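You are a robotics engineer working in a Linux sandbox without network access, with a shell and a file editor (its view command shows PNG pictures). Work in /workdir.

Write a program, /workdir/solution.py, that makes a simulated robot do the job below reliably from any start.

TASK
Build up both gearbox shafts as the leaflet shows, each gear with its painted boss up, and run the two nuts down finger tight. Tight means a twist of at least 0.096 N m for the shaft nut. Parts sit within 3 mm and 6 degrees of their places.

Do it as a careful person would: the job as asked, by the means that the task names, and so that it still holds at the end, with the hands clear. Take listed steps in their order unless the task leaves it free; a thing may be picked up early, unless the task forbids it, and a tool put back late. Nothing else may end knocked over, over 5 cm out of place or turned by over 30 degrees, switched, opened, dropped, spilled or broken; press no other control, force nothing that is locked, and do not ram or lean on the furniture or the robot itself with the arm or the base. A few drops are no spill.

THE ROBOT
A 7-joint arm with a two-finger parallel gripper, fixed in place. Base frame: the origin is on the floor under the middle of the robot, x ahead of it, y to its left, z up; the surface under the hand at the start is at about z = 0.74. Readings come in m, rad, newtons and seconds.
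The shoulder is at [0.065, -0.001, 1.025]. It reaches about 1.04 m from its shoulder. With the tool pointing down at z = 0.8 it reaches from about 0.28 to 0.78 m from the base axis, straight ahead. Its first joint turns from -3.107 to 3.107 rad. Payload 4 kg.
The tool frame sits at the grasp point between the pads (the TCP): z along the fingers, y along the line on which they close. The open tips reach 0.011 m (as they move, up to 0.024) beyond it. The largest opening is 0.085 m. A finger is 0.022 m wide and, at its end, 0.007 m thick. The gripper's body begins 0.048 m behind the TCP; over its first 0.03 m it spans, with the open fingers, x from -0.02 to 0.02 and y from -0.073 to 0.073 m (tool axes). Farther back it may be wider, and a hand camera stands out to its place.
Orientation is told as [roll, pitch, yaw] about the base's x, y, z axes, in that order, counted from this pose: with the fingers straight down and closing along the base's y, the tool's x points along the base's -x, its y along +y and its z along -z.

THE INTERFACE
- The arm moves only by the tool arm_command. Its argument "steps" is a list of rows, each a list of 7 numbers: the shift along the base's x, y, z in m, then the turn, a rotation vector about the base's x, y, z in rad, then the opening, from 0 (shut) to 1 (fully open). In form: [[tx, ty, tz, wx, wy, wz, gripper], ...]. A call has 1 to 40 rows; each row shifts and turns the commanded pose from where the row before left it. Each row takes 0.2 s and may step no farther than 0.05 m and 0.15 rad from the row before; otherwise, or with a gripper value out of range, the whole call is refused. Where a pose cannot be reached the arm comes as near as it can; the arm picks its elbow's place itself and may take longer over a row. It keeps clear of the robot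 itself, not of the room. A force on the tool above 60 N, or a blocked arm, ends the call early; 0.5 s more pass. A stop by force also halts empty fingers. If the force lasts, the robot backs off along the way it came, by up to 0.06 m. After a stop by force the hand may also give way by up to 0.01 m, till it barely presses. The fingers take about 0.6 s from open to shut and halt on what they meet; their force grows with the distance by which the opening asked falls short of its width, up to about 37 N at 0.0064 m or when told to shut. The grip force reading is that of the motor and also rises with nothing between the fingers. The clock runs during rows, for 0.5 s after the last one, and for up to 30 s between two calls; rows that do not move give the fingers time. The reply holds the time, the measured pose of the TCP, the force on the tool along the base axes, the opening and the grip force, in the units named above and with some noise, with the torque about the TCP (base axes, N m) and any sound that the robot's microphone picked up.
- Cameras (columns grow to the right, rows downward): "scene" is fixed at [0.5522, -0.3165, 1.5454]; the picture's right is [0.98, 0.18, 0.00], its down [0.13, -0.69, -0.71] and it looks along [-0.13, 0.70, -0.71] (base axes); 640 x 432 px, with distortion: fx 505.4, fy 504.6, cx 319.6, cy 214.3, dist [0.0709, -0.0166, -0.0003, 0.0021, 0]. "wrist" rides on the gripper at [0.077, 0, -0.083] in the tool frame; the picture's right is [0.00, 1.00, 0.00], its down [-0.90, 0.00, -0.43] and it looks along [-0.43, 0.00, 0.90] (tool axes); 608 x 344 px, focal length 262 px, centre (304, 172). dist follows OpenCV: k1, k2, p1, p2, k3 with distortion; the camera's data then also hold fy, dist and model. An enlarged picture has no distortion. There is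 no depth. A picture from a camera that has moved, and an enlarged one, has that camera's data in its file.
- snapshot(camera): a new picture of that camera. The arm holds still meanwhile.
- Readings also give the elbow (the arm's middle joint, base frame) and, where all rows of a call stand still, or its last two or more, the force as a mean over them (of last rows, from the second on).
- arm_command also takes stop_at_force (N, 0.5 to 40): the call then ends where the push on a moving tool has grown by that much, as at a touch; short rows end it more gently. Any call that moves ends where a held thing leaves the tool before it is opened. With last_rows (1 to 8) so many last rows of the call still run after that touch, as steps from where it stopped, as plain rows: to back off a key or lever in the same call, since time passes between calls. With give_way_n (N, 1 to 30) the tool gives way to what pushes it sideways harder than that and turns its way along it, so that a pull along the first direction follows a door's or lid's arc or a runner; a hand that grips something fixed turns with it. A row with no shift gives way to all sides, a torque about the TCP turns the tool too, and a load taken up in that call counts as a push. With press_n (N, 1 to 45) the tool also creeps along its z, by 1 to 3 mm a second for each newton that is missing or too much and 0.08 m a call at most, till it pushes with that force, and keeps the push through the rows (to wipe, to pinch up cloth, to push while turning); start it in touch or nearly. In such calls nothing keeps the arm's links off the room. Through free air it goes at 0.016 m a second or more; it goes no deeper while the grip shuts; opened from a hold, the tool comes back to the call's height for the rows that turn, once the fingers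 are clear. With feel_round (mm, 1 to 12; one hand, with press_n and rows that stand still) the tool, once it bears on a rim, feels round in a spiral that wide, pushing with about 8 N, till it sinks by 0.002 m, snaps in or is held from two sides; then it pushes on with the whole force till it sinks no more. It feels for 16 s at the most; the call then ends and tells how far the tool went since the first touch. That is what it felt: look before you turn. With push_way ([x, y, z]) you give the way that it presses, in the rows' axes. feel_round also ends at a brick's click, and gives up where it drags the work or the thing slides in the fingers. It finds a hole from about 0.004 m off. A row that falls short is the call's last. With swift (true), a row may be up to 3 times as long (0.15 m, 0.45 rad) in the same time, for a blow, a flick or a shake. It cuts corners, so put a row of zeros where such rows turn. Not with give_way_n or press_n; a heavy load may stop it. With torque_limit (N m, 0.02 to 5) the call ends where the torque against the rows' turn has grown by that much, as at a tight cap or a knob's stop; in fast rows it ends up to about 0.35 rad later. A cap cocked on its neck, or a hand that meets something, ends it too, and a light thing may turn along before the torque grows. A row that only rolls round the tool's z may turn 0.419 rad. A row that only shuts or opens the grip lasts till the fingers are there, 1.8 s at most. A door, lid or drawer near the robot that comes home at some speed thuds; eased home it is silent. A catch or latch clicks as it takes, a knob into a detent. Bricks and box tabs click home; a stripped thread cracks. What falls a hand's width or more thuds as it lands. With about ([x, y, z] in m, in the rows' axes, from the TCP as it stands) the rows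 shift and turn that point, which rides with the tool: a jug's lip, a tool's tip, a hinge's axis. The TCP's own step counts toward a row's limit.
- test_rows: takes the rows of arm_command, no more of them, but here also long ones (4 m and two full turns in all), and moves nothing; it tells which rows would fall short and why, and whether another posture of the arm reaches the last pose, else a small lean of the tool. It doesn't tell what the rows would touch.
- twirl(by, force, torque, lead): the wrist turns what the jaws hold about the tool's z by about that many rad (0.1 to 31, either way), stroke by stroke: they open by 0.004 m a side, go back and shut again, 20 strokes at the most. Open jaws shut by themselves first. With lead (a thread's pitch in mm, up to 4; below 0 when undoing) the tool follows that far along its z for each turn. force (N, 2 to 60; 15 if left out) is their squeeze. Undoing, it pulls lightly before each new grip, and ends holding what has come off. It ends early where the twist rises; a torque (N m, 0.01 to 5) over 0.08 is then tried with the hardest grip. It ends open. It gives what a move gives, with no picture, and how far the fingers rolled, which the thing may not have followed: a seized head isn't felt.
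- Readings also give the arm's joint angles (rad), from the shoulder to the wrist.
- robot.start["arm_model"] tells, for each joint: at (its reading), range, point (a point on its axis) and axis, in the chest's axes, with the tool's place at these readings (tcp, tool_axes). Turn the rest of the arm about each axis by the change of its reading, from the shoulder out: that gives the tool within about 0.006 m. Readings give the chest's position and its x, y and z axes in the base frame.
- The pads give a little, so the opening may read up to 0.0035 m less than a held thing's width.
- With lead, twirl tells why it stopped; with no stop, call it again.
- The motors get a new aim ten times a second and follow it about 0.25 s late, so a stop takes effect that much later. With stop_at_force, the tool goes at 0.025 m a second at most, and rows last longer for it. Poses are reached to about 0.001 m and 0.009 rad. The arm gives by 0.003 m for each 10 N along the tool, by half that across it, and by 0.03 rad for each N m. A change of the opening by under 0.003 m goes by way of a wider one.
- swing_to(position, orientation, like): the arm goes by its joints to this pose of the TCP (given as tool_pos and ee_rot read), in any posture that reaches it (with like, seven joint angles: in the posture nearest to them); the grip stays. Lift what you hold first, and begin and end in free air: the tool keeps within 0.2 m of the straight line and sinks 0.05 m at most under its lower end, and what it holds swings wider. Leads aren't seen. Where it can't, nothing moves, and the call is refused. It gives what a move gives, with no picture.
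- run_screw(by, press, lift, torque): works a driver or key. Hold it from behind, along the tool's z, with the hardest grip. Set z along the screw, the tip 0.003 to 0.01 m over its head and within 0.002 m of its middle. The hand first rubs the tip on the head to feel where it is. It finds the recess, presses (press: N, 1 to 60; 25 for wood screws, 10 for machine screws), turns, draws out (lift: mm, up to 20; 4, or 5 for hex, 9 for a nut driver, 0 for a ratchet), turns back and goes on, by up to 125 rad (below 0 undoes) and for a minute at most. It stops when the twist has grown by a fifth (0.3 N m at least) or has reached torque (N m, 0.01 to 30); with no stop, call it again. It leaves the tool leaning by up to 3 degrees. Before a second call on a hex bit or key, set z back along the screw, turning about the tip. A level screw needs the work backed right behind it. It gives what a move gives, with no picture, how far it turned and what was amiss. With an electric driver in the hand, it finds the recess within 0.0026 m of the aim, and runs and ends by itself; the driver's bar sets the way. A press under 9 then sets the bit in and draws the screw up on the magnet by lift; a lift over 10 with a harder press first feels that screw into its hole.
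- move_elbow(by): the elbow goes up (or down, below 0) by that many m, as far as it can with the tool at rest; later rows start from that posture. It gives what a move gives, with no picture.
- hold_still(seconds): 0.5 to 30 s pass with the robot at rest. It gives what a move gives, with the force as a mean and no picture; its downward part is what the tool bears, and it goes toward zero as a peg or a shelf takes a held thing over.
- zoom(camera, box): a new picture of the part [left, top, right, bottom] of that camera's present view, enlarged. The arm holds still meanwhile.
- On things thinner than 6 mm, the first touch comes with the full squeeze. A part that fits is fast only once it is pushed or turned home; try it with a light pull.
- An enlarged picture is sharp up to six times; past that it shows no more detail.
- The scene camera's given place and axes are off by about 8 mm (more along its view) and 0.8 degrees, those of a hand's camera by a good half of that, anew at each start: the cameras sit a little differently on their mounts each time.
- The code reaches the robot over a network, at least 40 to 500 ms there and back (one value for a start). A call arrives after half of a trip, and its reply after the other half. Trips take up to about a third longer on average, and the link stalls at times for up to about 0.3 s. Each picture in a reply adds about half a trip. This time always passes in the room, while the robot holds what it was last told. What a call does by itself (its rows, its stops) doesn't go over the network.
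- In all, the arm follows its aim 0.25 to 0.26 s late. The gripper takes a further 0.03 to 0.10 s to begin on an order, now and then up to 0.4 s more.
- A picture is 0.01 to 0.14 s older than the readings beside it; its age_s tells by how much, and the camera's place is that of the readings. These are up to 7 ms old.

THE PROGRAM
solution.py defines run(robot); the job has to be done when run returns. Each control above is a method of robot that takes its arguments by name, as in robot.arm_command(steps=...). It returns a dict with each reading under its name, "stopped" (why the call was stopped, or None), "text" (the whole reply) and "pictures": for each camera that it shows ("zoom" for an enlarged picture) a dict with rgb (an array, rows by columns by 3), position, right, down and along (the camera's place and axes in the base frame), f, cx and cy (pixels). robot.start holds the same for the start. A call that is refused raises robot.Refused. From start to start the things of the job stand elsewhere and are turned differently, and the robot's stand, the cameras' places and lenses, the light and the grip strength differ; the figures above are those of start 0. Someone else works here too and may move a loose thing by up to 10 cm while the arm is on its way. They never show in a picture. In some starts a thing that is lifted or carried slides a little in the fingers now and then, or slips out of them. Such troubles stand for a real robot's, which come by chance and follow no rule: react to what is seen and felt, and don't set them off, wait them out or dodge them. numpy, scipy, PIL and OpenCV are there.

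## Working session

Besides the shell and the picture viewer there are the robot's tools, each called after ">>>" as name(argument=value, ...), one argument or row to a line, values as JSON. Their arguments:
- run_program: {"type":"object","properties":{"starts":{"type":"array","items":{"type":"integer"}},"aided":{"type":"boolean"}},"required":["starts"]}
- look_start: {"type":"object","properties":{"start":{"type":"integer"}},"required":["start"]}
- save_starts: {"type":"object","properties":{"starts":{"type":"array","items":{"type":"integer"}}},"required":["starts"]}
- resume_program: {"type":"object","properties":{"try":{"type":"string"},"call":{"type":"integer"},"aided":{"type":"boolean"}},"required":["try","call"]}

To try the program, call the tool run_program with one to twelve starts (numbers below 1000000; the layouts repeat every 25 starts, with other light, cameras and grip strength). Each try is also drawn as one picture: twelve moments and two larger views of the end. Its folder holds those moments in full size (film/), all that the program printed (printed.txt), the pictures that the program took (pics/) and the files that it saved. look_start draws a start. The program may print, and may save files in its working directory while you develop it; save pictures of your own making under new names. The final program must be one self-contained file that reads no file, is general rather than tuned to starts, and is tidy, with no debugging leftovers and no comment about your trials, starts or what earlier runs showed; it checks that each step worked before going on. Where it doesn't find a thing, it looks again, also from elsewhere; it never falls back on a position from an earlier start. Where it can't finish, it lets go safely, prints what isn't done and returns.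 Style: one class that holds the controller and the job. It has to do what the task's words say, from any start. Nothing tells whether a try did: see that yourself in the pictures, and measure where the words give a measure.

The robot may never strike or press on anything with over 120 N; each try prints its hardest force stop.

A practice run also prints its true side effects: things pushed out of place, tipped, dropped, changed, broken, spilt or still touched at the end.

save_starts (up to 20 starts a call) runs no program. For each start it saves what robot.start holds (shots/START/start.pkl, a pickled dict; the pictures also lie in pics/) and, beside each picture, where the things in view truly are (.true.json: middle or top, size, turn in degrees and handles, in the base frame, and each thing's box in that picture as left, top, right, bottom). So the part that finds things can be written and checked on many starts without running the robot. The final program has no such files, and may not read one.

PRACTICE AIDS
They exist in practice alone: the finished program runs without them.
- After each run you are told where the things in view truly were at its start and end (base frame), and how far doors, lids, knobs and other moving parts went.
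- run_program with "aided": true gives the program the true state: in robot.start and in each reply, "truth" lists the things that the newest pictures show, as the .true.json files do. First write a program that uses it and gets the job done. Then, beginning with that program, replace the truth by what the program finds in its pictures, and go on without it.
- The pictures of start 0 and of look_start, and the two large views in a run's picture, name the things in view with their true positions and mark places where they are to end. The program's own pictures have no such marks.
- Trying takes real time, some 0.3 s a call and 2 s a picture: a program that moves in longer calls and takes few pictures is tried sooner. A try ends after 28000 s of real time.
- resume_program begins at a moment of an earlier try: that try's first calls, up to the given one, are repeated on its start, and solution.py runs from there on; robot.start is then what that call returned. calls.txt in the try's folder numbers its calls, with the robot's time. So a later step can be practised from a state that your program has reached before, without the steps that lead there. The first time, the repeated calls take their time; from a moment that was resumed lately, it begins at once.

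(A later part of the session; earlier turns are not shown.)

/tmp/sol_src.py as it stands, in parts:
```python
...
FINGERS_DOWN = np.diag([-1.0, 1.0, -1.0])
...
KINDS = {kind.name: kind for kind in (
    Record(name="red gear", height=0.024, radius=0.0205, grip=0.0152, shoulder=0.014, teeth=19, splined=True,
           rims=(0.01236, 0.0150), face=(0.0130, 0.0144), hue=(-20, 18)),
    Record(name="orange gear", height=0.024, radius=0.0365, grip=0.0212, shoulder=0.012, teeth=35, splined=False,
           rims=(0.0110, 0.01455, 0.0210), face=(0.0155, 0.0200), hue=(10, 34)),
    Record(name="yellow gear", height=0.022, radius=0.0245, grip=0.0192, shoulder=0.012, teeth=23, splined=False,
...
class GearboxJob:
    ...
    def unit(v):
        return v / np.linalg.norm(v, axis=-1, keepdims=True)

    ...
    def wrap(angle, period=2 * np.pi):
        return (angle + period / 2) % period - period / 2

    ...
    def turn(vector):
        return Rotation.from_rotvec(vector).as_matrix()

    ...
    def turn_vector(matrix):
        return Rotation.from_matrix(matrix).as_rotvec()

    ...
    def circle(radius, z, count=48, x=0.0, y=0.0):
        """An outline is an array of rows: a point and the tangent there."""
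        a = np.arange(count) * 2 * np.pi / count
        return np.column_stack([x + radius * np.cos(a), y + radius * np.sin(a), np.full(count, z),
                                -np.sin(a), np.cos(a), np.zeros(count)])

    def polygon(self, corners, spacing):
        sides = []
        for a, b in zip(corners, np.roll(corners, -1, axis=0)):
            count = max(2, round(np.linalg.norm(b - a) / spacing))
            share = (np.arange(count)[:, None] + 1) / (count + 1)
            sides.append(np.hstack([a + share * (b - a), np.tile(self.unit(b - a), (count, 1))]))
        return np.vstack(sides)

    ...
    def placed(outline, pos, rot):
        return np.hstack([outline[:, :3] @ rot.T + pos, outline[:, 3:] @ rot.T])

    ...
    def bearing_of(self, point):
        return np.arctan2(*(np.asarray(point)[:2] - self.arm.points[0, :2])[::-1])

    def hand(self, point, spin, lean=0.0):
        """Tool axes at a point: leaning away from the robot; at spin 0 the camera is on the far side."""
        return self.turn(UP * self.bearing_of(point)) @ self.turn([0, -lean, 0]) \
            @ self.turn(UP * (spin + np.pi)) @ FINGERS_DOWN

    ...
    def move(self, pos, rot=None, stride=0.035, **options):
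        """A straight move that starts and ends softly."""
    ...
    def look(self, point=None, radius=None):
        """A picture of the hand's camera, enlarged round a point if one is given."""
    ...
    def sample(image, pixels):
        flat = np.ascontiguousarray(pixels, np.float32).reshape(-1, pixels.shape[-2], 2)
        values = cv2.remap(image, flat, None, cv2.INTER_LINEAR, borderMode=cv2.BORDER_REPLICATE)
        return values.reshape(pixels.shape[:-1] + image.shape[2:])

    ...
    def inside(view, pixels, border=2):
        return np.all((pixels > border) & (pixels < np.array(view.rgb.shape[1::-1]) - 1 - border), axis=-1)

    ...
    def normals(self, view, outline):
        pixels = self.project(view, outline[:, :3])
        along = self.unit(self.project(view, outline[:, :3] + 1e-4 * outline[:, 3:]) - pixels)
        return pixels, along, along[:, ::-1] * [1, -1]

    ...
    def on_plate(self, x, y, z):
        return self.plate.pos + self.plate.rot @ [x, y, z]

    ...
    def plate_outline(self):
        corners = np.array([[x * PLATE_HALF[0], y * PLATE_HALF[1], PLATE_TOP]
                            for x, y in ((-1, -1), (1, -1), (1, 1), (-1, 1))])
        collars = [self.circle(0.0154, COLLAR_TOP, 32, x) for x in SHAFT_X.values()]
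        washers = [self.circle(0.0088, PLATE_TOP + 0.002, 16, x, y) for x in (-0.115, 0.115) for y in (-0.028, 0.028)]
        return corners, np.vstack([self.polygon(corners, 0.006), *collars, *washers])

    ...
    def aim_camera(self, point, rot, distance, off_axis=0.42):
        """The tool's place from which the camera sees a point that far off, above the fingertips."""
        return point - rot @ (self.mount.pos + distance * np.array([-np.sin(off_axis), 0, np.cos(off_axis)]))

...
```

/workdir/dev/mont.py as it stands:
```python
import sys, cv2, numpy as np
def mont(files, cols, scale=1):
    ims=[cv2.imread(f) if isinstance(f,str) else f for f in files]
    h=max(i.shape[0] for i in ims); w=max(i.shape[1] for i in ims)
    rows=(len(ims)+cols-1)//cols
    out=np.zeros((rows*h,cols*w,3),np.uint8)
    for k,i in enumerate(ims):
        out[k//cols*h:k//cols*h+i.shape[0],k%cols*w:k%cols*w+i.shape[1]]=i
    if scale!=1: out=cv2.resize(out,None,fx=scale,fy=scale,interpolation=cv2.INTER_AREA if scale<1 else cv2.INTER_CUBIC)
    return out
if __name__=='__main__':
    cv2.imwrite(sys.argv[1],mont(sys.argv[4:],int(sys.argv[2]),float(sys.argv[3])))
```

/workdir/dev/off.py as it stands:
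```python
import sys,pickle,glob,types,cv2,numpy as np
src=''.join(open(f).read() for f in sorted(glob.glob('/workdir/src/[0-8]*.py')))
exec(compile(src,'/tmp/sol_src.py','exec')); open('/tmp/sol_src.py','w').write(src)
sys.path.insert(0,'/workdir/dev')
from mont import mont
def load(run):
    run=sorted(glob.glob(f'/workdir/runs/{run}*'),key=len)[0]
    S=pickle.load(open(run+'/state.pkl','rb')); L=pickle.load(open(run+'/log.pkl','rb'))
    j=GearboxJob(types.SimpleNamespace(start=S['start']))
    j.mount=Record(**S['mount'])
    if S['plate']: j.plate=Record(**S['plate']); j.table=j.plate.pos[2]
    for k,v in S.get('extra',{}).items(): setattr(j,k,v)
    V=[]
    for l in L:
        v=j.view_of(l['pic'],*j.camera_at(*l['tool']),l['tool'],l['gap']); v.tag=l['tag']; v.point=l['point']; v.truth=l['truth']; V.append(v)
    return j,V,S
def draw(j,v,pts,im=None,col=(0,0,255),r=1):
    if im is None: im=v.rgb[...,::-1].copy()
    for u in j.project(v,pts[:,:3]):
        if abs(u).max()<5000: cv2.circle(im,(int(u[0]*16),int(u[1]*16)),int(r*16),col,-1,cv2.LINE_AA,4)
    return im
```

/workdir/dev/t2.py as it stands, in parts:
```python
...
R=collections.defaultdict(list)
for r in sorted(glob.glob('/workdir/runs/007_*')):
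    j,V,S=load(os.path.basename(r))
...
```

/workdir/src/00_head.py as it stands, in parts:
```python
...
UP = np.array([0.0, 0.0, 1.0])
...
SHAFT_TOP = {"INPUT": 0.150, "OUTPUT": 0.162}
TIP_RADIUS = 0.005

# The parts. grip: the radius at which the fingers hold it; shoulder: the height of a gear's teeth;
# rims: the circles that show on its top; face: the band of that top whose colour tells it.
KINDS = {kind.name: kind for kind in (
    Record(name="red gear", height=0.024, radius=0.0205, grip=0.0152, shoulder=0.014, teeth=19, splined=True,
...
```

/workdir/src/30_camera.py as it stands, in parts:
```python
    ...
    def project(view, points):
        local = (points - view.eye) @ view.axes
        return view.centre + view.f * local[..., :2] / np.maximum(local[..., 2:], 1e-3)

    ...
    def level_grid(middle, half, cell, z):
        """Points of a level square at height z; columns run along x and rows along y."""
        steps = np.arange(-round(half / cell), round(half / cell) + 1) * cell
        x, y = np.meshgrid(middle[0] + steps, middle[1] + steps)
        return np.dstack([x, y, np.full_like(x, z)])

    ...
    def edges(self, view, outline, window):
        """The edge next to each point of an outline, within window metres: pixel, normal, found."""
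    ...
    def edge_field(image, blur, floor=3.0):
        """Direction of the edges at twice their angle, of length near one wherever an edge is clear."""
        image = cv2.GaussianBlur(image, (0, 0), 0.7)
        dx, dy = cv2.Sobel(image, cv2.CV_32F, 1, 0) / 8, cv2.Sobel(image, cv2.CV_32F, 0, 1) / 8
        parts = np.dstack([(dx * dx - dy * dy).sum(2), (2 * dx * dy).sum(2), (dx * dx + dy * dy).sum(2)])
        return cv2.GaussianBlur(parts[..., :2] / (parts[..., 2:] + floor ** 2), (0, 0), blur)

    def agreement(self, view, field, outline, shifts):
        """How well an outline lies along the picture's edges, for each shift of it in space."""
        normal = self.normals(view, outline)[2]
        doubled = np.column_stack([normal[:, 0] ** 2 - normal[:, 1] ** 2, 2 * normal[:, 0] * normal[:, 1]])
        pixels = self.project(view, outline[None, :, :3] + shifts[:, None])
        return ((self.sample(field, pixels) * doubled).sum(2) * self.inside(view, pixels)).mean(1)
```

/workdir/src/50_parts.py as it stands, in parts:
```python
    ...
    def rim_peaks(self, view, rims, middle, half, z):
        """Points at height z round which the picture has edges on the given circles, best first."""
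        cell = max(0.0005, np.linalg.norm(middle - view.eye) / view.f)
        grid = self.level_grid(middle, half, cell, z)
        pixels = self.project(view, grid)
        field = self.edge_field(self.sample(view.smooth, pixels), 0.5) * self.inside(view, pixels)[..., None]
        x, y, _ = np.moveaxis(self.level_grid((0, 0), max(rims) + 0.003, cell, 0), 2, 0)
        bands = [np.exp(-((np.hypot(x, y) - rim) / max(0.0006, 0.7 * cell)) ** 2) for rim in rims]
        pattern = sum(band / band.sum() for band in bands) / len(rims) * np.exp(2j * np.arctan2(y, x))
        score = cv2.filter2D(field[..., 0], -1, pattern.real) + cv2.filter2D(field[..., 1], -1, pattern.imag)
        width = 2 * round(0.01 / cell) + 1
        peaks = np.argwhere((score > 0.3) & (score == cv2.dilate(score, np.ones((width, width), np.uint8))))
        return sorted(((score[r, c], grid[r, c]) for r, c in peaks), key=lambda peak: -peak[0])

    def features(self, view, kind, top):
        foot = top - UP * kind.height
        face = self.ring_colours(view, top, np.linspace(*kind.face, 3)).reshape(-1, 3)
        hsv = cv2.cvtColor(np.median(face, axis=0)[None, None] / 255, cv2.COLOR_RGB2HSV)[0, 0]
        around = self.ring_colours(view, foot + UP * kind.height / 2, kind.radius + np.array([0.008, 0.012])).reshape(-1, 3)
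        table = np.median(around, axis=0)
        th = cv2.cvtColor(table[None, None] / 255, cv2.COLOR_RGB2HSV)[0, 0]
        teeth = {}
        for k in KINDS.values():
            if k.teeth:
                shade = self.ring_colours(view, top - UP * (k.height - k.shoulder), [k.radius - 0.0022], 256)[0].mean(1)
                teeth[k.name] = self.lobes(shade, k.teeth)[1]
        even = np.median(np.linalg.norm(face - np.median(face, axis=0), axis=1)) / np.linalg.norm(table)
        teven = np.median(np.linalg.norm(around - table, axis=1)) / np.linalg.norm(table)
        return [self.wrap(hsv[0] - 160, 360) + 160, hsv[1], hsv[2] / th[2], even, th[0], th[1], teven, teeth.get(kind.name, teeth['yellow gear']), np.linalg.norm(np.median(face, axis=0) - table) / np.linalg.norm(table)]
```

View /workdir/dev/m.png

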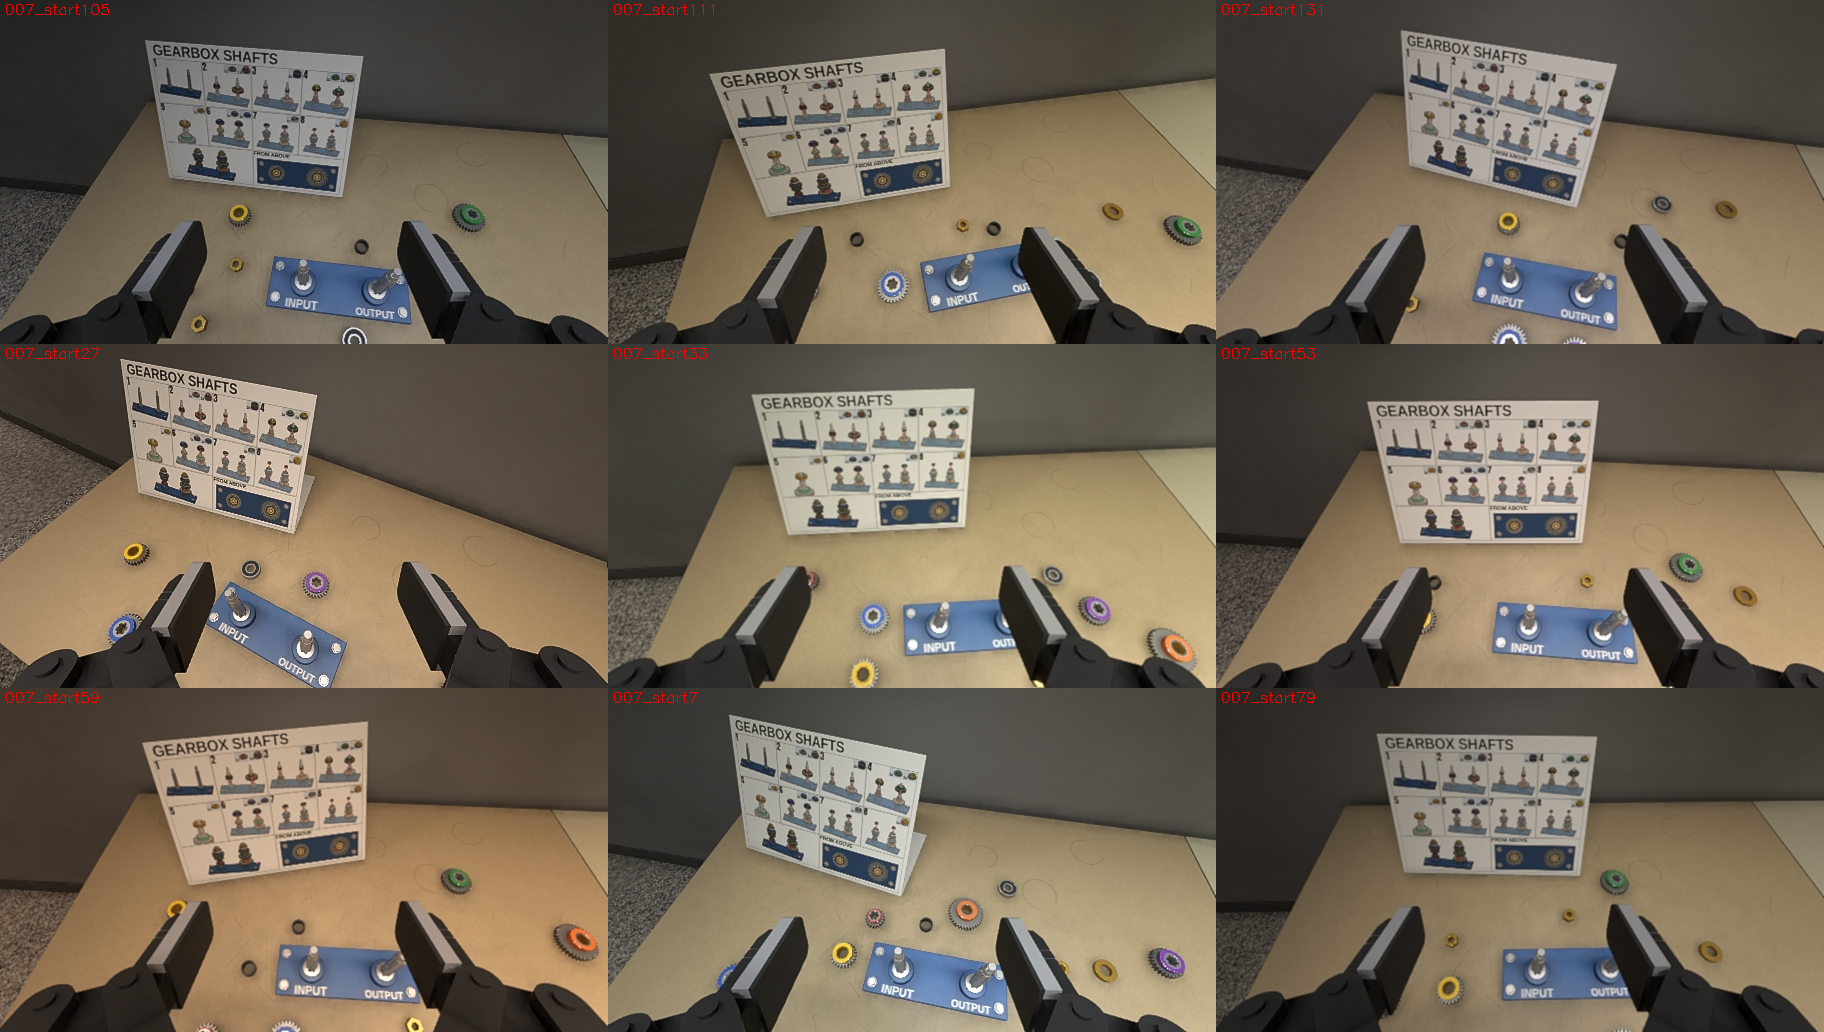

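```bash
cd /workdir && cat > src/45_leaflet.py <<'E'
    # ------------------------------------------------------------------ the leaflet

    def spot_leaflet(self, view):
        """The pose of the leaflet's lower edge that best explains a picture, and how well it does."""
        slope = np.array([0, np.sin(LEAFLET_LEAN), np.cos(LEAFLET_LEAN)])
        corners = np.array([[x * LEAFLET_SIZE[0] / 2, 0, 0] + y * LEAFLET_SIZE[1] * slope
                            for x, y in ((-1, 0), (1, 0), (1, 1), (-1, 1))])
        outline = self.polygon(corners, 0.025)
        best = (0.0, self.on_plate(0, 0.25, 0), self.turn_vector(self.plate.rot)[2])
        for half, cell, span, step, blur in ((0.45, 0.006, 0.7, 0.04, 1.5), (0.012, 0.001, 0.05, 0.005, 0.5)):
            field = self.edge_field(view.smooth, blur)
            shifts, start = self.level_grid(best[1], half, cell, self.table).reshape(-1, 3), best[2]
            best = (0.0, None, None)
            for yaw in start + np.arange(-span, span, step):
                score = self.agreement(view, field, self.placed(outline, 0, self.turn(UP * yaw)), shifts)
                if score.max() > best[0]:
                    best = (score.max(), shifts[score.argmax()], yaw)
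        return best

E
python3 - <<'E'
s=open('/workdir/src/00_head.py').read()
s=s.replace('''TIP_RADIUS = 0.005
''','''TIP_RADIUS = 0.005

LEAFLET_SIZE = (0.42, 0.30)
LEAFLET_LEAN = 0.5
''')
open('/workdir/src/00_head.py','w').write(s)
s=open('/workdir/src/30_camera.py').read()
s=s.replace('''        pixels = self.project(view, outline[None, :, :3] + shifts[:, None])
''','''        pixels = self.project(view, outline[None, :, :3] + shifts[:, None])
''')
open('/workdir/src/30_camera.py','w').write(s)
E
cd dev; cat > t1.py <<'E'
from off import *
import glob,os,time
from scipy.optimize import least_squares
np.set_printoptions(suppress=True,linewidth=200)
ims=[]
for r in sorted(glob.glob('/workdir/runs/007_*'))[:10]:
    j,V,S=load(os.path.basename(r)+'')
    v=[v for v in V if v.tag=='leaf'][0]
    t=time.time(); sc,p,yaw=j.spot_leaflet(v); t=time.time()-t
    def out(x):
        px,py,yaw,w,h,lean=x
        up=np.array([0,np.sin(lean),np.cos(lean)])*h
        c=np.array([[-w/2,0,0],[w/2,0,0],[w/2,0,0]+up,[-w/2,0,0]+up])
        return j.placed(j.polygon(c,0.42/40*w/0.42+0*h)[:0] if 0 else np.vstack([np.c_[a+np.linspace(.05,.95,25)[:,None]*(b-a),np.tile(j.unit(b-a),(25,1))] for a,b in zip(c,np.roll(c,-1,0))]),np.array([px,py,j.table]),j.turn(UP*yaw))
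    x=np.array([*p[:2],yaw,*LEAFLET_SIZE,LEAFLET_LEAN]); o0=out(x)
    for w in (0.008,0.005):
        px,n,f=j.edges(v,out(x),w)
        x=least_squares(lambda x:((j.project(v,out(x)[:,:3])-px)*n).sum(1)*f,x,loss='cauchy',f_scale=.5).x
    print(r[-8:],round(sc,2),round(t,1),((p-j.plate.pos)@j.plate.rot).round(3),np.degrees(yaw-j.turn_vector(j.plate.rot)[2]).round(1),x[3:].round(4), np.degrees(j.wrap(j.bearing_of(p)-yaw-np.pi/2)).round(1))
    ims.append(draw(j,v,o0))
cv2.imwrite('m.png',mont(ims[:9],3,1))
E
python3 t1.py
```

```text
start105 0.77 3.9 [-0.209  0.211  0.   ] 0.6 [0.4259 0.3037 0.5232] 14.5
start111 0.82 3.6 [-0.235  0.211  0.   ] 0.6 [0.4252 0.3035 0.5218] -1.7
start131 0.74 3.7 [-0.163  0.211  0.   ] -4.0 [0.4302 0.2996 0.5467] 20.4
_start27 0.67 3.5 [-0.293  0.181  0.   ] 9.7 [0.4167 0.2972 0.5229] 31.5
_start33 0.84 3.6 [-0.184  0.23   0.   ] -0.6 [0.4259 0.3041 0.5205] 3.1
_start53 0.83 3.6 [-0.166  0.185  0.   ] 3.7 [0.4258 0.304  0.5188] 5.9
_start59 0.82 3.6 [-0.151  0.223  0.   ] 12.6 [0.4256 0.3039 0.5211] -4.9
7_start7 0.62 3.6 [-0.325  0.204  0.   ] -9.5 [0.4178 0.2972 0.5214] 36.3
_start79 0.87 3.6 [-0.162  0.231  0.   ] -2.0 [0.4258 0.3039 0.52  ] 6.8
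_start85 0.66 3.6 [-0.294  0.22   0.   ] -5.2 [0.4228 0.2971 0.5247] 29.7
```

```bash
cd /workdir && sed -i 's/LEAFLET_SIZE = (0.42, 0.30)/LEAFLET_SIZE = (0.425, 0.303)/; s/LEAFLET_LEAN = 0.5$/LEAFLET_LEAN = 0.523/' src/00_head.py && cat > src/45_leaflet.py <<'E'
    # ------------------------------------------------------------------ the leaflet

    def leaflet_points(self, shares):
        """Points of the card in its own frame, from shares of its width and height."""
        slope = np.array([0, np.sin(LEAFLET_LEAN), np.cos(LEAFLET_LEAN)])
        return np.array([[(x - 0.5) * LEAFLET_SIZE[0], 0, 0] + y * LEAFLET_SIZE[1] * slope for x, y in shares])

    def spot_leaflet(self, view, middle):
        """The pose of the card's lower edge that best explains a picture, and how well it does."""
        outline = self.polygon(self.leaflet_points(((0, 0), (1, 0), (1, 1), (0, 1))), 0.03)
        best = (0.0, middle, self.turn_vector(self.plate.rot)[2])
        for half, cell, span, step, blur in ((0.35, 0.007, 0.6, 0.05, 1.7), (0.014, 0.001, 0.06, 0.006, 0.5)):
            field = self.edge_field(view.smooth, blur)
            shifts = self.level_grid(best[1], half, cell, self.table).reshape(-1, 3)
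            yaws, best = best[2] + np.arange(-span, span, step), (0.0, *best[1:])
            for yaw in yaws:
                score = self.agreement(view, field, self.placed(outline, 0, self.turn(UP * yaw)), shifts)
                if score.max() > best[0]:
                    best = (score.max(), shifts[score.argmax()], yaw)
        return best

    def find_leaflet(self):
        """The card is in the hand's way behind the plate, and its paper tells what white looks like."""
        for x in (-0.1, 0.2, -0.3):
            middle = self.on_plate(x, 0.3, 0.1)
            rot = self.hand(middle, 0.0, 1.0)
            self.move(self.aim_camera(middle, rot, 0.6, 0.3), rot)
            if self.take_leaflet(self.look(), middle):
                return
        raise RuntimeError("the leaflet was not found")

    def take_leaflet(self, view, middle):
        score, pos, yaw = self.spot_leaflet(view, middle)
        if score > 0.5:
            self.leaflet = Record(pos=pos, rot=self.turn(UP * yaw))
            blank = self.leaflet_points([(x, y) for x in np.linspace(0.72, 0.95, 8) for y in (0.91, 0.94)])
            paper = self.sample(view.smooth, self.project(view, blank @ self.leaflet.rot.T + pos))
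            self.white = np.median(paper / paper.mean(axis=1, keepdims=True), axis=0)
        return score > 0.5

E
cd dev; cat > t1.py <<'E'
from off import *
import glob,os,time
np.set_printoptions(suppress=True,linewidth=200)
W={}
for r in sorted(glob.glob('/workdir/runs/007_*'))[:10]:
    j,V,S=load(os.path.basename(r)+'')
    v=[v for v in V if v.tag=='leaf'][0]
    t=time.time(); sc=j.spot_leaflet(v,j.on_plate(-.1,.3,0))[0]; t=time.time()-t; j.take_leaflet(v,j.on_plate(-.1,.3,0))
    tab=[np.median(w.smooth[100:250,200:400].reshape(-1,3),0)/j.white for w in V if w.tag=='scan']
    tab=np.array(tab); tab/=tab[:,:1]
    print(r[-8:],round(sc,2),round(t,1),((j.leaflet.pos-j.plate.pos)@j.plate.rot).round(3),j.white.round(3),tab[:,1].round(2),tab[:,2].round(2))
    S['extra']=dict(leaflet=j.leaflet,white=j.white); pickle.dump(S,open(r+'/state.pkl','wb'))
E
python3 t1.py
```

```text
start105 0.88 1.1 [-0.21   0.205  0.   ] [1.007 1.004 0.989] [0.91 0.92 0.92 0.93 0.93 0.92] [0.78 0.79 0.81 0.8  0.8  0.81]
start111 0.9 1.0 [-0.237  0.208  0.   ] [1.061 1.016 0.923] [0.92 0.92 0.92 0.92 0.92 0.93] [0.78 0.79 0.81 0.79 0.77 0.81]
start131 0.82 1.0 [-0.161  0.207  0.   ] [1.04  0.997 0.964] [0.91 0.92 0.93 0.93 0.92 0.92] [0.77 0.78 0.81 0.81 0.8  0.8 ]
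_start27 0.68 0.9 [-0.286  0.173  0.   ] [1.095 1.001 0.904] [0.9  0.92 0.92 0.92 0.92 0.92] [0.74 0.78 0.8  0.81 0.8  0.81]
_start33 0.92 0.9 [-0.186  0.229  0.   ] [1.042 1.025 0.933] [0.91 0.92 0.92 0.92 0.91 0.92] [0.77 0.78 0.78 0.79 0.76 0.79]
_start53 0.93 0.9 [-0.164  0.182  0.   ] [1.07  1.001 0.929] [0.92 0.93 0.92 0.93 0.93 0.92] [0.78 0.79 0.8  0.8  0.79 0.8 ]
_start59 0.9 0.9 [-0.151  0.219  0.   ] [1.148 0.997 0.855] [0.91 0.92 0.92 0.92 0.91 0.92] [0.77 0.78 0.79 0.79 0.78 0.79]
7_start7 0.67 0.9 [-0.301  0.191  0.   ] [1.015 1.015 0.971] [0.91 0.92 0.92 0.92 0.93 0.93] [0.78 0.79 0.8  0.8  0.8  0.81]
_start79 0.95 0.9 [-0.162  0.228  0.   ] [1.047 1.008 0.944] [0.92 0.92 0.92 0.93 0.92 0.93] [0.79 0.79 0.8  0.8  0.78 0.8 ]
_start85 0.7 0.9 [-0.281  0.209  0.   ] [1.049 1.014 0.937] [0.91 0.92 0.92 0.92 0.92 0.92] [0.77 0.79 0.79 0.79 0.79 0.8 ]
```

```bash
cd /workdir/dev; cat > t1.py <<'E'
from off import *
ims=[]
for r in ['007_start27','007_start7','007_start85','007_start131']:
    j,V,S=load(r)
    for v in [v for v in V if v.tag=='leaf']:
        o=j.placed(j.polygon(j.leaflet_points(((0, 0), (1, 0), (1, 1), (0, 1))), 0.01),j.leaflet.pos,j.leaflet.rot)
        ims.append(draw(j,v,o))
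cv2.imwrite('m.png',mont(ims,2,1.2))
E
python3 t1.py
```

```text
(no output)
```

View /workdir/dev/m.png

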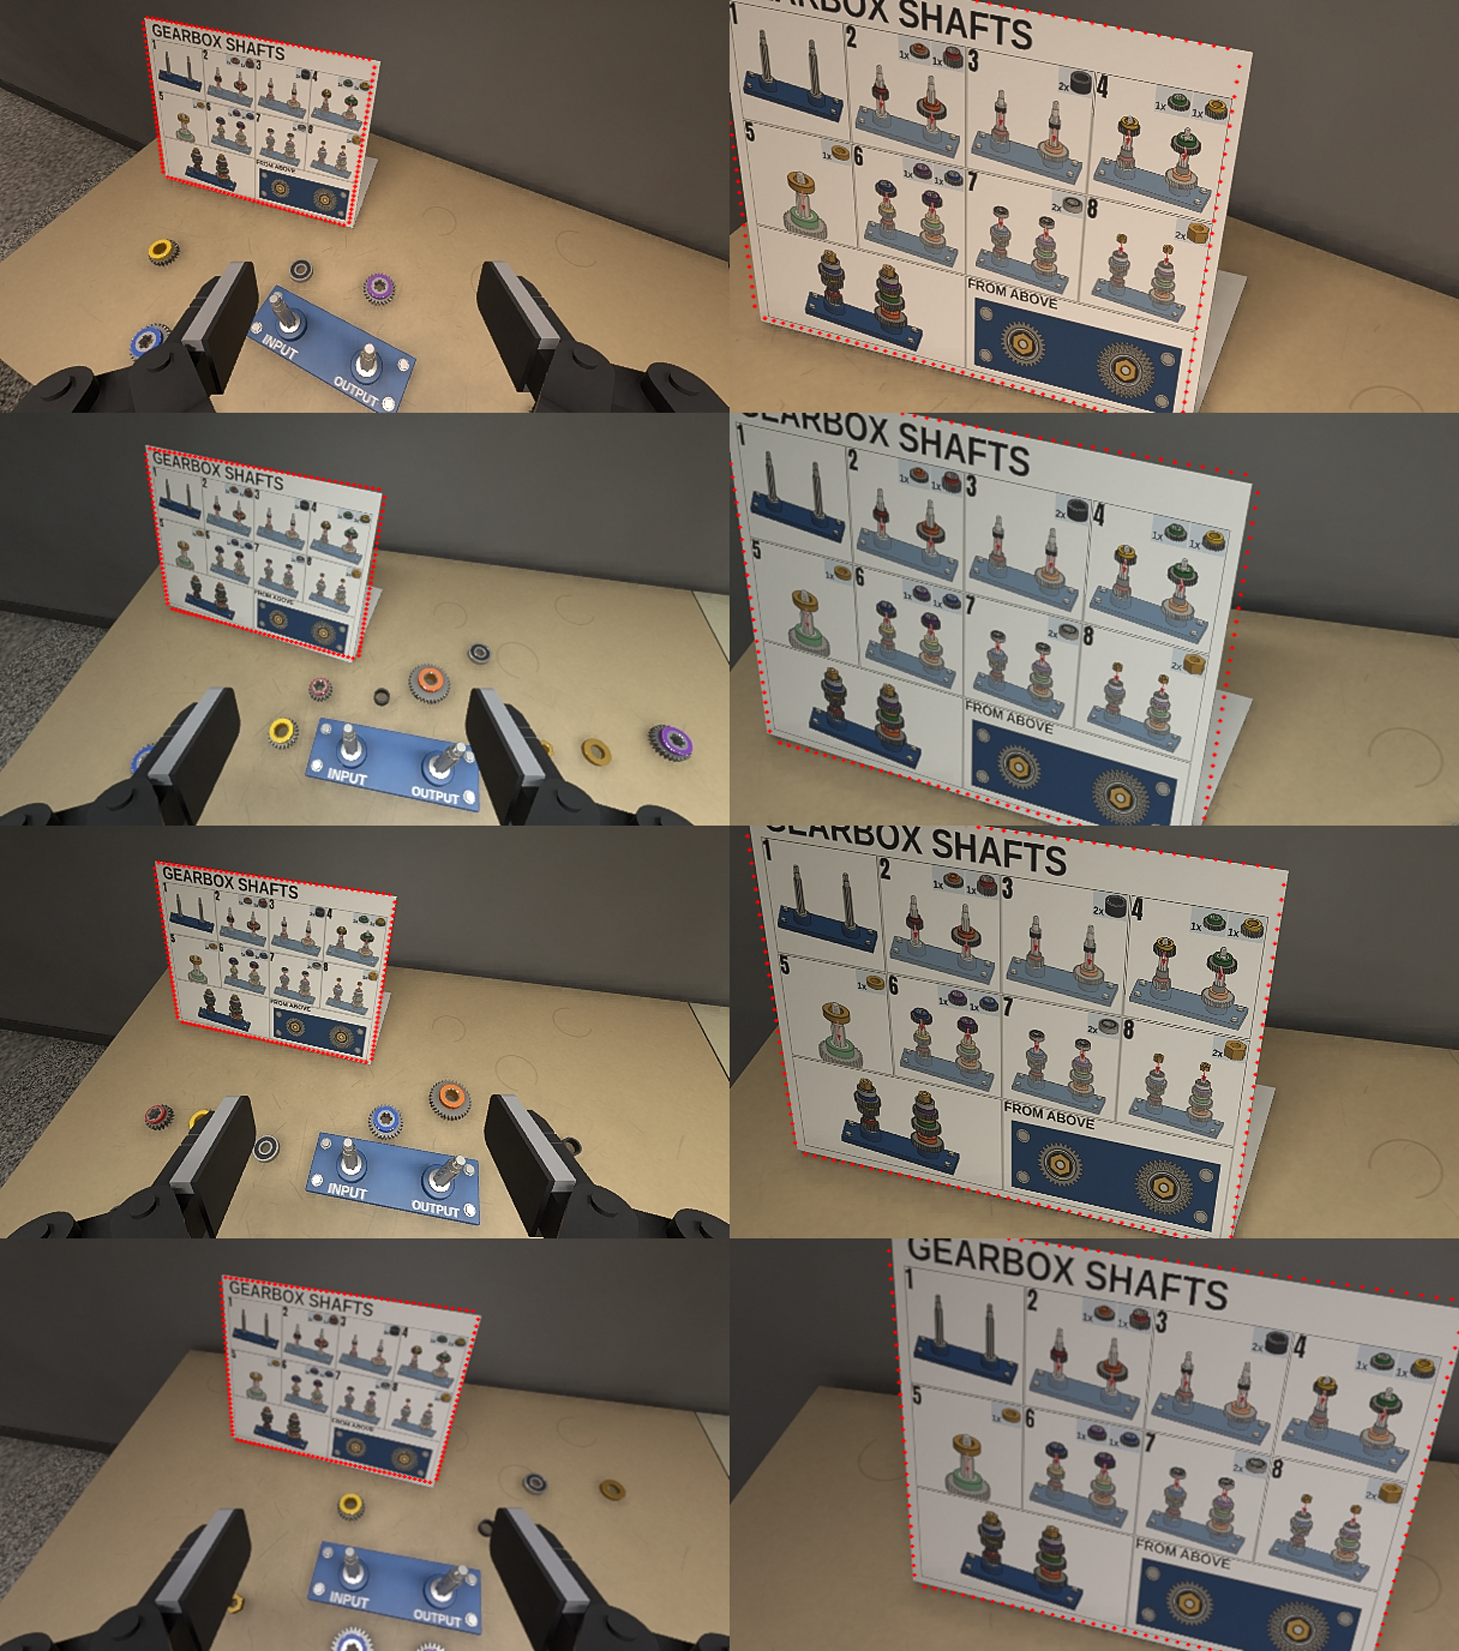

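```bash
cd /workdir/dev; cat > t1.py <<'E'
from off import *
import glob,os,time
from scipy.optimize import least_squares
np.set_printoptions(suppress=True,linewidth=200)
for r in sorted(glob.glob('/workdir/runs/007_*'))[:10]:
    j,V,S=load(os.path.basename(r)+'')
    def out(x):
        px,py,pz,yaw,w,h,lean=x
        up=np.array([0,np.sin(lean),np.cos(lean)])*h
        c=np.array([[-w/2,0,0],[w/2,0,0],[w/2,0,0]+up,[-w/2,0,0]+up])
        return j.placed(np.vstack([np.c_[a+np.linspace(.05,.95,25)[:,None]*(b-a),np.tile(j.unit(b-a),(25,1))] for a,b in zip(c,np.roll(c,-1,0))]),np.array([px,py,pz]),j.turn(UP*yaw))
    x=np.array([*j.leaflet.pos,j.turn_vector(j.leaflet.rot)[2],*LEAFLET_SIZE,LEAFLET_LEAN])
    VV=[v for v in V if v.tag=='leaf']+[v for v in V if v.tag=='scan'][:4:3]
    for w in (0.02,0.012,0.008,0.005):
        E=[]
        for v in VV:
            # outermost strong edge
            o=out(x); px,al,n=j.normals(v,o); c=j.project(v,o[:,:3].mean(0)); n=n*np.sign(((px-c)*n).sum(1))[:,None]
            reach=w*v.f/np.median(np.linalg.norm(o[:,:3]-v.eye,axis=1)); st=np.arange(-reach-2,reach+2,.25)
            pr=j.sample(v.smooth,px[:,None]+st[:,None]*n[:,None]); g=np.linalg.norm(pr[:,4:]-pr[:,:-4],axis=2)
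            pk=(g[:,1:-1]>=g[:,2:])&(g[:,1:-1]>g[:,:-2])&(g[:,1:-1]>np.maximum(6,0.35*g.max(1,keepdims=True)))
            i=pk.shape[1]-1-pk[:,::-1].argmax(1)
            E.append((v,px+st[3:-3][i][:,None]*n,n,pk.any(1)&j.inside(v,px,reach+3)&(((o[:,:3]-v.eye)@v.axes[:,2])>0.1)))
        f=least_squares(lambda x:np.concatenate([((j.project(v,out(x)[:,:3])-px)*n).sum(1)[f] for v,px,n,f in E]),x,loss='cauchy',f_scale=.5); x=f.x
    print(r[-8:],((x[:3]-j.plate.pos)@j.plate.rot).round(4),x[4:].round(4),np.median(abs(f.fun)).round(2))
E
python3 t1.py
```

```text
start105 [-0.2095  0.2004  0.0058] [0.4212 0.3004 0.5253] 0.19
start111 [-0.2344  0.2047  0.0042] [0.4216 0.3011 0.5236] 0.18
start131 [-0.1633  0.2009  0.0047] [0.4226 0.3014 0.5218] 0.17
_start27 [-0.2744  0.1706  0.004 ] [0.4229 0.3016 0.5209] 0.24
_start33 [-0.1831  0.2237  0.0058] [0.4209 0.3007 0.5218] 0.18
_start53 [-0.1624  0.1783  0.0066] [0.4202 0.2999 0.5188] 0.25
_start59 [-0.1483  0.2163  0.0048] [0.4213 0.3009 0.5207] 0.19
7_start7 [-0.3069  0.1865  0.0068] [0.4205 0.3003 0.5221] 0.17
_start79 [-0.1612  0.2241  0.0044] [0.4222 0.3014 0.5231] 0.17
_start85 [-0.279   0.206   0.0056] [0.422  0.3005 0.5232] 0.29
```

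```bash
cd /workdir && sed -i 's/LEAFLET_SIZE = (0.425, 0.303)/LEAFLET_SIZE = (0.421, 0.300)/; s/LEAFLET_LEAN = 0.523$/LEAFLET_LEAN = 0.523\nLEAFLET_FOOT = 0.005/' src/00_head.py && python3 - <<'E'
s=open('/workdir/src/45_leaflet.py').read()
s=s.replace('''        return np.array([[(x - 0.5) * LEAFLET_SIZE[0], 0, 0] + y * LEAFLET_SIZE[1] * slope for x, y in shares])''','''        return np.array([[(x - 0.5) * LEAFLET_SIZE[0], 0, LEAFLET_FOOT] + y * LEAFLET_SIZE[1] * slope
                         for x, y in shares])''')
s=s.replace("((0.35, 0.007, 0.6, 0.05, 1.7), (0.014, 0.001, 0.06, 0.006, 0.5))","((0.35, 0.007, 0.6, 0.05, 1.7), (0.036, 0.0015, 0.1, 0.008, 0.5))")
open('/workdir/src/45_leaflet.py','w').write(s)
E
cd dev; cat > t1.py <<'E'
from off import *
import glob,os,time
np.set_printoptions(suppress=True,linewidth=200)
W={}
for r in sorted(glob.glob('/workdir/runs/007_*'))[:10]:
    j,V,S=load(os.path.basename(r)+'')
    v=[v for v in V if v.tag=='leaf'][0]
    t=time.time(); sc=j.spot_leaflet(v,j.on_plate(-.1,.3,0))[0]; t=time.time()-t; j.take_leaflet(v,j.on_plate(-.1,.3,0))
    print(r[-8:],round(sc,2),round(t,1),((j.leaflet.pos-j.plate.pos)@j.plate.rot).round(3),j.white.round(3))
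    S['extra']=dict(leaflet=j.leaflet,white=j.white); pickle.dump(S,open(r+'/state.pkl','wb'))
E
python3 t1.py
```

```text
start105 0.88 1.2 [-0.21   0.202  0.   ] [1.006 1.003 0.989]
start111 0.9 1.1 [-0.235  0.205  0.   ] [1.061 1.016 0.923]
start131 0.82 1.1 [-0.159  0.205  0.   ] [1.04  0.997 0.963]
_start27 0.67 1.1 [-0.283  0.171  0.   ] [1.095 1.001 0.904]
_start33 0.92 1.1 [-0.184  0.226  0.   ] [1.042 1.024 0.933]
_start53 0.93 1.1 [-0.162  0.179  0.   ] [1.07  1.001 0.929]
_start59 0.9 1.2 [-0.151  0.217  0.   ] [1.148 0.997 0.855]
7_start7 0.66 1.1 [-0.299  0.188  0.   ] [1.015 1.015 0.971]
_start79 0.95 1.2 [-0.161  0.225  0.   ] [1.047 1.009 0.944]
_start85 0.7 1.2 [-0.279  0.207  0.   ] [1.049 1.014 0.936]
```

```bash
cd /workdir/dev; cat > t4.py <<'E'
exec(open('t1.py').read().split('for r in')[0])
ims=[]
for r in ['007_start7','007_start27','007_start85','007_start33']:
    j,V,S=load(r)
    v=[v for v in V if v.tag=='leaf'][0]
    print(r,v.tool[0].round(3),Rotation.from_matrix(v.tool[1]@FINGERS_DOWN).as_euler('xyz').round(3))
    # plate overlay in the same view
    o=j.placed(j.plate_outline()[1],j.plate.pos,j.plate.rot)
    im=cv2.resize(v.rgb[...,::-1],None,fx=3,fy=3,interpolation=cv2.INTER_CUBIC)
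    o2=j.placed(j.polygon(j.leaflet_points(((0, 0), (1, 0), (1, 1), (0, 1))), 0.01),j.leaflet.pos,j.leaflet.rot)
    for u in j.project(v,np.vstack([o,o2])[:,:3]): cv2.circle(im,(int(u[0]*3+1.5),int(u[1]*3+1.5)),1,(0,0,255),-1)
    ims.append(im[30:,300:1250])
cv2.imwrite('m.png',mont(ims[:2],2,1))
E
python3 t4.py; grep -h "leaf view" /workdir/runs/007_start{7,27,85,33}/printed.txt
```

```text
007_start7 [0.542 0.095 1.169] [-0.009  1.053 -2.967]
007_start27 [0.534 0.237 1.169] [ 0.01   1.045 -2.661]
007_start85 [0.544 0.089 1.173] [ 0.003  1.052 -2.958]
007_start33 [0.429 0.334 1.172] [ 0.009  1.052 -2.409]
leaf view [0.54196521 0.09385792 1.1696219 ] [0.5421 0.095  1.1692] [0.169, -0.164, -0.024, 2.117, 0.044, 0.138, -0.056]
leaf view [0.53404735 0.23708713 1.16874602] [0.5335 0.2371 1.1694] [0.407, -0.066, -0.045, 2.028, -0.105, 0.136, 0.115]
leaf view [0.54430611 0.08855599 1.17234591] [0.5442 0.089  1.1734] [0.188, -0.168, 0.007, 2.107, 0.019, 0.15, -0.016]
leaf view [0.42943243 0.33481636 1.17148118] [0.4289 0.3335 1.1718] [0.524, -0.15, -0.185, 2.094, -0.199, 0.145, 0.187]
```

View /workdir/dev/m.png

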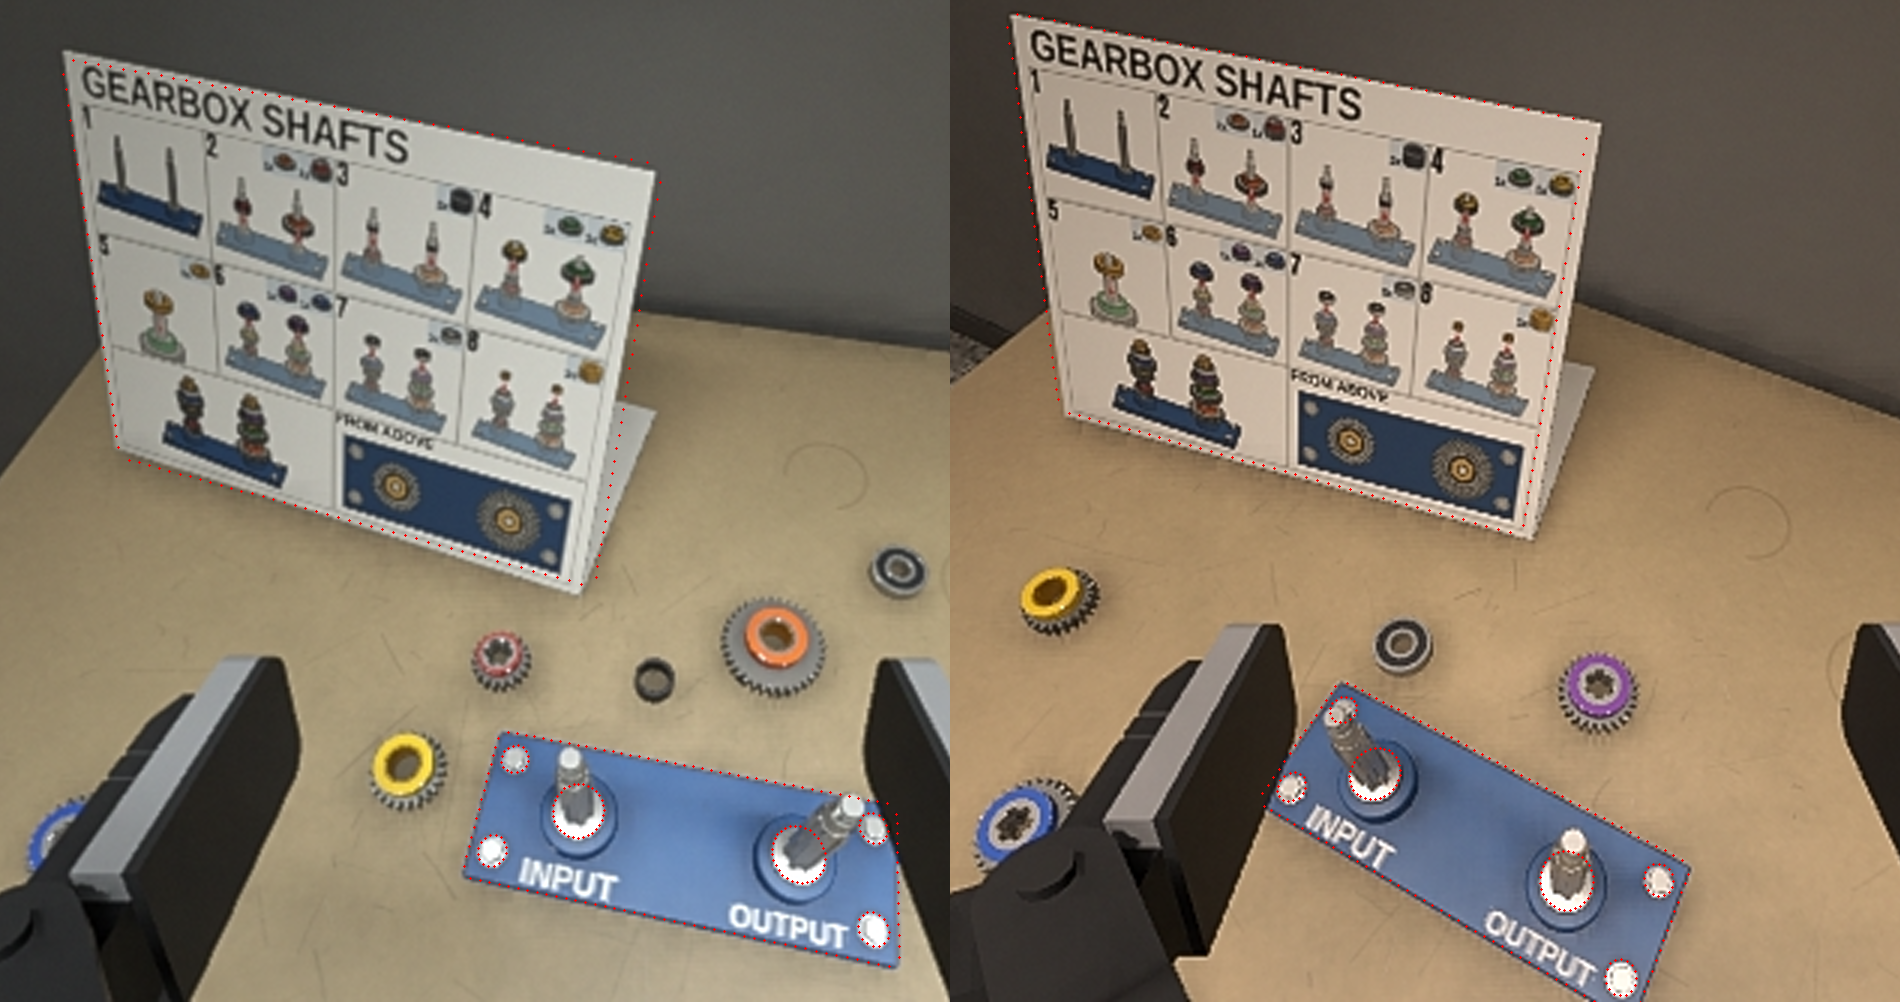

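```bash
cd /workdir && python3 - <<'E'
s=open('/workdir/src/45_leaflet.py').read()
a=s.index("        best = (0.0, middle"); b=s.index("        return best")
s=s[:a]+'''        best = (0.0, np.array([*middle[:2], self.table]), self.turn_vector(self.plate.rot)[2])
        for half, cell, span, step, blur in ((0.35, 0.007, 0.6, 0.05, 1.7), (0.03, 0.0015, 0.1, 0.008, 0.5)):
            field, shifts = self.edge_field(view.smooth, blur), self.level_grid((0, 0), half, cell, 0).reshape(-1, 3)
            (_, pos, start), best = best, (0.0, *best[1:])
            for yaw in start + np.arange(-span, span, step):
                score = self.agreement(view, field, self.placed(outline, pos, self.turn(UP * yaw)), shifts)
                if score.max() > best[0]:
                    best = (score.max(), pos + shifts[score.argmax()], yaw)
'''+s[b:]
open('/workdir/src/45_leaflet.py','w').write(s)
E
cd dev; python3 t1.py
```

```text
start105 0.98 1.1 [-0.21   0.202  0.   ] [1.006 1.003 0.989]
start111 0.99 1.1 [-0.235  0.205  0.   ] [1.061 1.017 0.922]
start131 0.98 1.1 [-0.162  0.202  0.   ] [1.039 0.997 0.964]
_start27 0.98 1.1 [-0.274  0.171  0.   ] [1.094 1.001 0.905]
_start33 0.99 1.0 [-0.184  0.226  0.   ] [1.042 1.024 0.933]
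_start53 0.99 1.1 [-0.164  0.179  0.   ] [1.07  1.001 0.929]
_start59 0.99 1.1 [-0.15   0.217  0.   ] [1.148 0.997 0.855]
7_start7 0.98 1.0 [-0.309  0.188  0.   ] [1.014 1.014 0.972]
_start79 0.98 1.0 [-0.161  0.225  0.   ] [1.047 1.009 0.944]
_start85 0.98 1.0 [-0.279  0.206  0.   ] [1.049 1.014 0.937]
```

```bash
cd /workdir && sed -i 's/if score > 0.5:\n            self.leaflet/XX/' src/45_leaflet.py && python3 - <<'E'
s=open('/workdir/src/45_leaflet.py').read()
s=s.replace("score > 0.5","score > 0.75")
open('/workdir/src/45_leaflet.py','w').write(s)
s=open('/workdir/src/50_parts.py').read()
s=s.replace("np.linspace(*kind.face, 3)).reshape(-1, 3)","np.linspace(*kind.face, 3)).reshape(-1, 3) / self.white").replace("np.array([0.008, 0.012])).reshape(-1, 3)","np.array([0.008, 0.012])).reshape(-1, 3) / self.white").replace("score > 0.3","score > 0.5")
open('/workdir/src/50_parts.py','w').write(s)
E
cd dev; python3 t2.py >/dev/null; cat > t3.py <<'E'
from off import *
import collections
np.set_printoptions(suppress=True,linewidth=200)
R=pickle.load(open('/tmp/R.pkl','rb'))
print('score hue sat relv even thue tsat teven teeth cdiff dist')
for k,x in R.items():
    T=np.array([a[4] for a in x if a[0] and a[4][0]>0.6]); print(k,len(T))
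    print('   min',T.min(0).round(2)); print('   max',T.max(0).round(2))
for k,x in R.items():
    K=KINDS[k]
    for ok,on,r,vi,f in x:
        sc,hue,sat,relv,even,thue,tsat,teven,teeth,cd,d=f
        g=sc>0.65 and (K.hue[0]<hue<K.hue[1] and sat>0.17 and relv>0.7 if K.hue else relv<0.85 and sat<0.2) and teven<0.15 and (teeth>0.13)==bool(K.teeth) and even<0.15
        if g!=ok and not (k=='sleeve' and on=='bearing'): print(k,'TRUE lost' if ok else 'false',on,r[-9:],vi,np.array(f).round(2))
E
python3 t3.py
```

```text
score hue sat relv even thue tsat teven teeth cdiff dist
red gear 16
   min [  0.62 -13.3    0.17   1.01   0.04  35.58   0.2    0.02   0.25   0.11   0.28]
   max [ 0.9   5.48  0.51  1.32  0.12 38.86  0.26  0.05  0.55  0.32  1.89]
orange gear 13
   min [ 0.96 15.37  0.39  1.26  0.06 36.22  0.18  0.02  0.39  0.21  0.38]
   max [ 0.97 23.82  0.7   1.43  0.1  39.74  0.26  0.06  0.64  0.34  1.58]
yellow gear 18
   min [ 0.74 46.6   0.49  1.35  0.04 35.29  0.2   0.02  0.2   0.32  0.03]
   max [ 0.97 48.89  0.73  1.48  0.07 39.67  0.27  0.05  0.59  0.44  1.92]
green gear 12
   min [  0.91 129.37   0.24   0.87   0.05  36.4    0.2    0.02   0.44   0.16   0.36]
   max [  0.95 140.1    0.49   1.05   0.11  38.92   0.27   0.07   0.65   0.37   1.68]
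blue gear 17
   min [  0.67 225.16   0.41   1.19   0.04  36.24   0.19   0.03   0.15   0.35   0.27]
   max [  0.95 228.51   0.61   1.34   0.11  39.33   0.26   0.07   0.64   0.49   1.34]
purple gear 14
   min [  0.8  262.32   0.29   1.09   0.03  36.38   0.17   0.02   0.01   0.25   0.15]
   max [  0.93 271.41   0.53   1.23   0.06  39.58   0.26   0.11   0.65   0.36   1.88]
sleeve 33
   min [  0.77 -12.59   0.01   0.39   0.02  36.35   0.17   0.01   0.     0.24   0.08]
   max [  0.84 329.99   0.05   0.74   0.09  39.67   0.27   0.05   0.03   0.57   1.74]
thrust ring 15
   min [ 0.92 39.87  0.17  0.96  0.03 36.36  0.19  0.01  0.    0.2   0.13]
   max [ 0.98 75.85  0.6   1.54  0.11 38.67  0.27  0.05  0.05  0.49  2.08]
bearing 33
   min [  0.91 219.65   0.01   0.34   0.01  35.45   0.17   0.01   0.     0.47   0.22]
   max [  0.99 300.76   0.11   0.51   0.04  39.69   0.28   0.12   0.01   0.65   2.16]
nut 33
   min [ 0.82 40.5   0.15  0.94  0.02 35.77  0.18  0.01  0.01  0.18  0.05]
   max [ 0.92 86.13  0.59  1.77  0.06 39.27  0.26  0.09  0.06  0.7   1.55]
red gear TRUE lost red gear _start131 18 [  0.62 -10.17   0.17   1.32   0.08  35.58   0.21   0.05   0.5    0.32   0.42]
purple gear TRUE lost purple gear 07_start7 21 [  0.8  262.32   0.29   1.21   0.06  38.13   0.17   0.03   0.01   0.25   1.88]
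bearing false sleeve 7_start27 19 [  0.71  16.98   0.04   0.57   0.15  37.14   0.22   0.02   0.03   0.39 244.95]
bearing false sleeve 7_start33 19 [ 0.66 38.12  0.12  0.61  0.15 37.72  0.23  0.04  0.03  0.36 93.77]
bearing false sleeve 7_start85 18 [  0.69  28.75   0.08   0.61   0.13  38.77   0.2    0.03   0.02   0.36 221.31]
nut false thrust ring _start111 21 [  0.65  38.29   0.34   0.83   0.15  37.45   0.22   0.06   0.01   0.22 288.6 ]
nut TRUE lost nut 7_start33 19 [ 0.89 65.17  0.17  1.39  0.05 36.67  0.2   0.02  0.02  0.43  0.93]
nut TRUE lost nut 7_start53 20 [ 0.9  82.42  0.15  1.41  0.03 36.85  0.18  0.01  0.02  0.44  0.48]
nut TRUE lost nut 7_start59 20 [ 0.89 86.13  0.28  1.55  0.03 38.42  0.19  0.06  0.01  0.49  0.4 ]
```

```bash
cd /workdir/dev; cat > t4.py <<'E'
from off import *
ims=[]
for r,i in (('007_start7',21),('007_start131',18),('007_start59',21),('007_start79',18)):
    j,V,S=load(r); ims.append(V[i].rgb[...,::-1])
cv2.imwrite('m.png',mont(ims,2,1.3))
E
python3 t4.py
```

```text
(no output)
```

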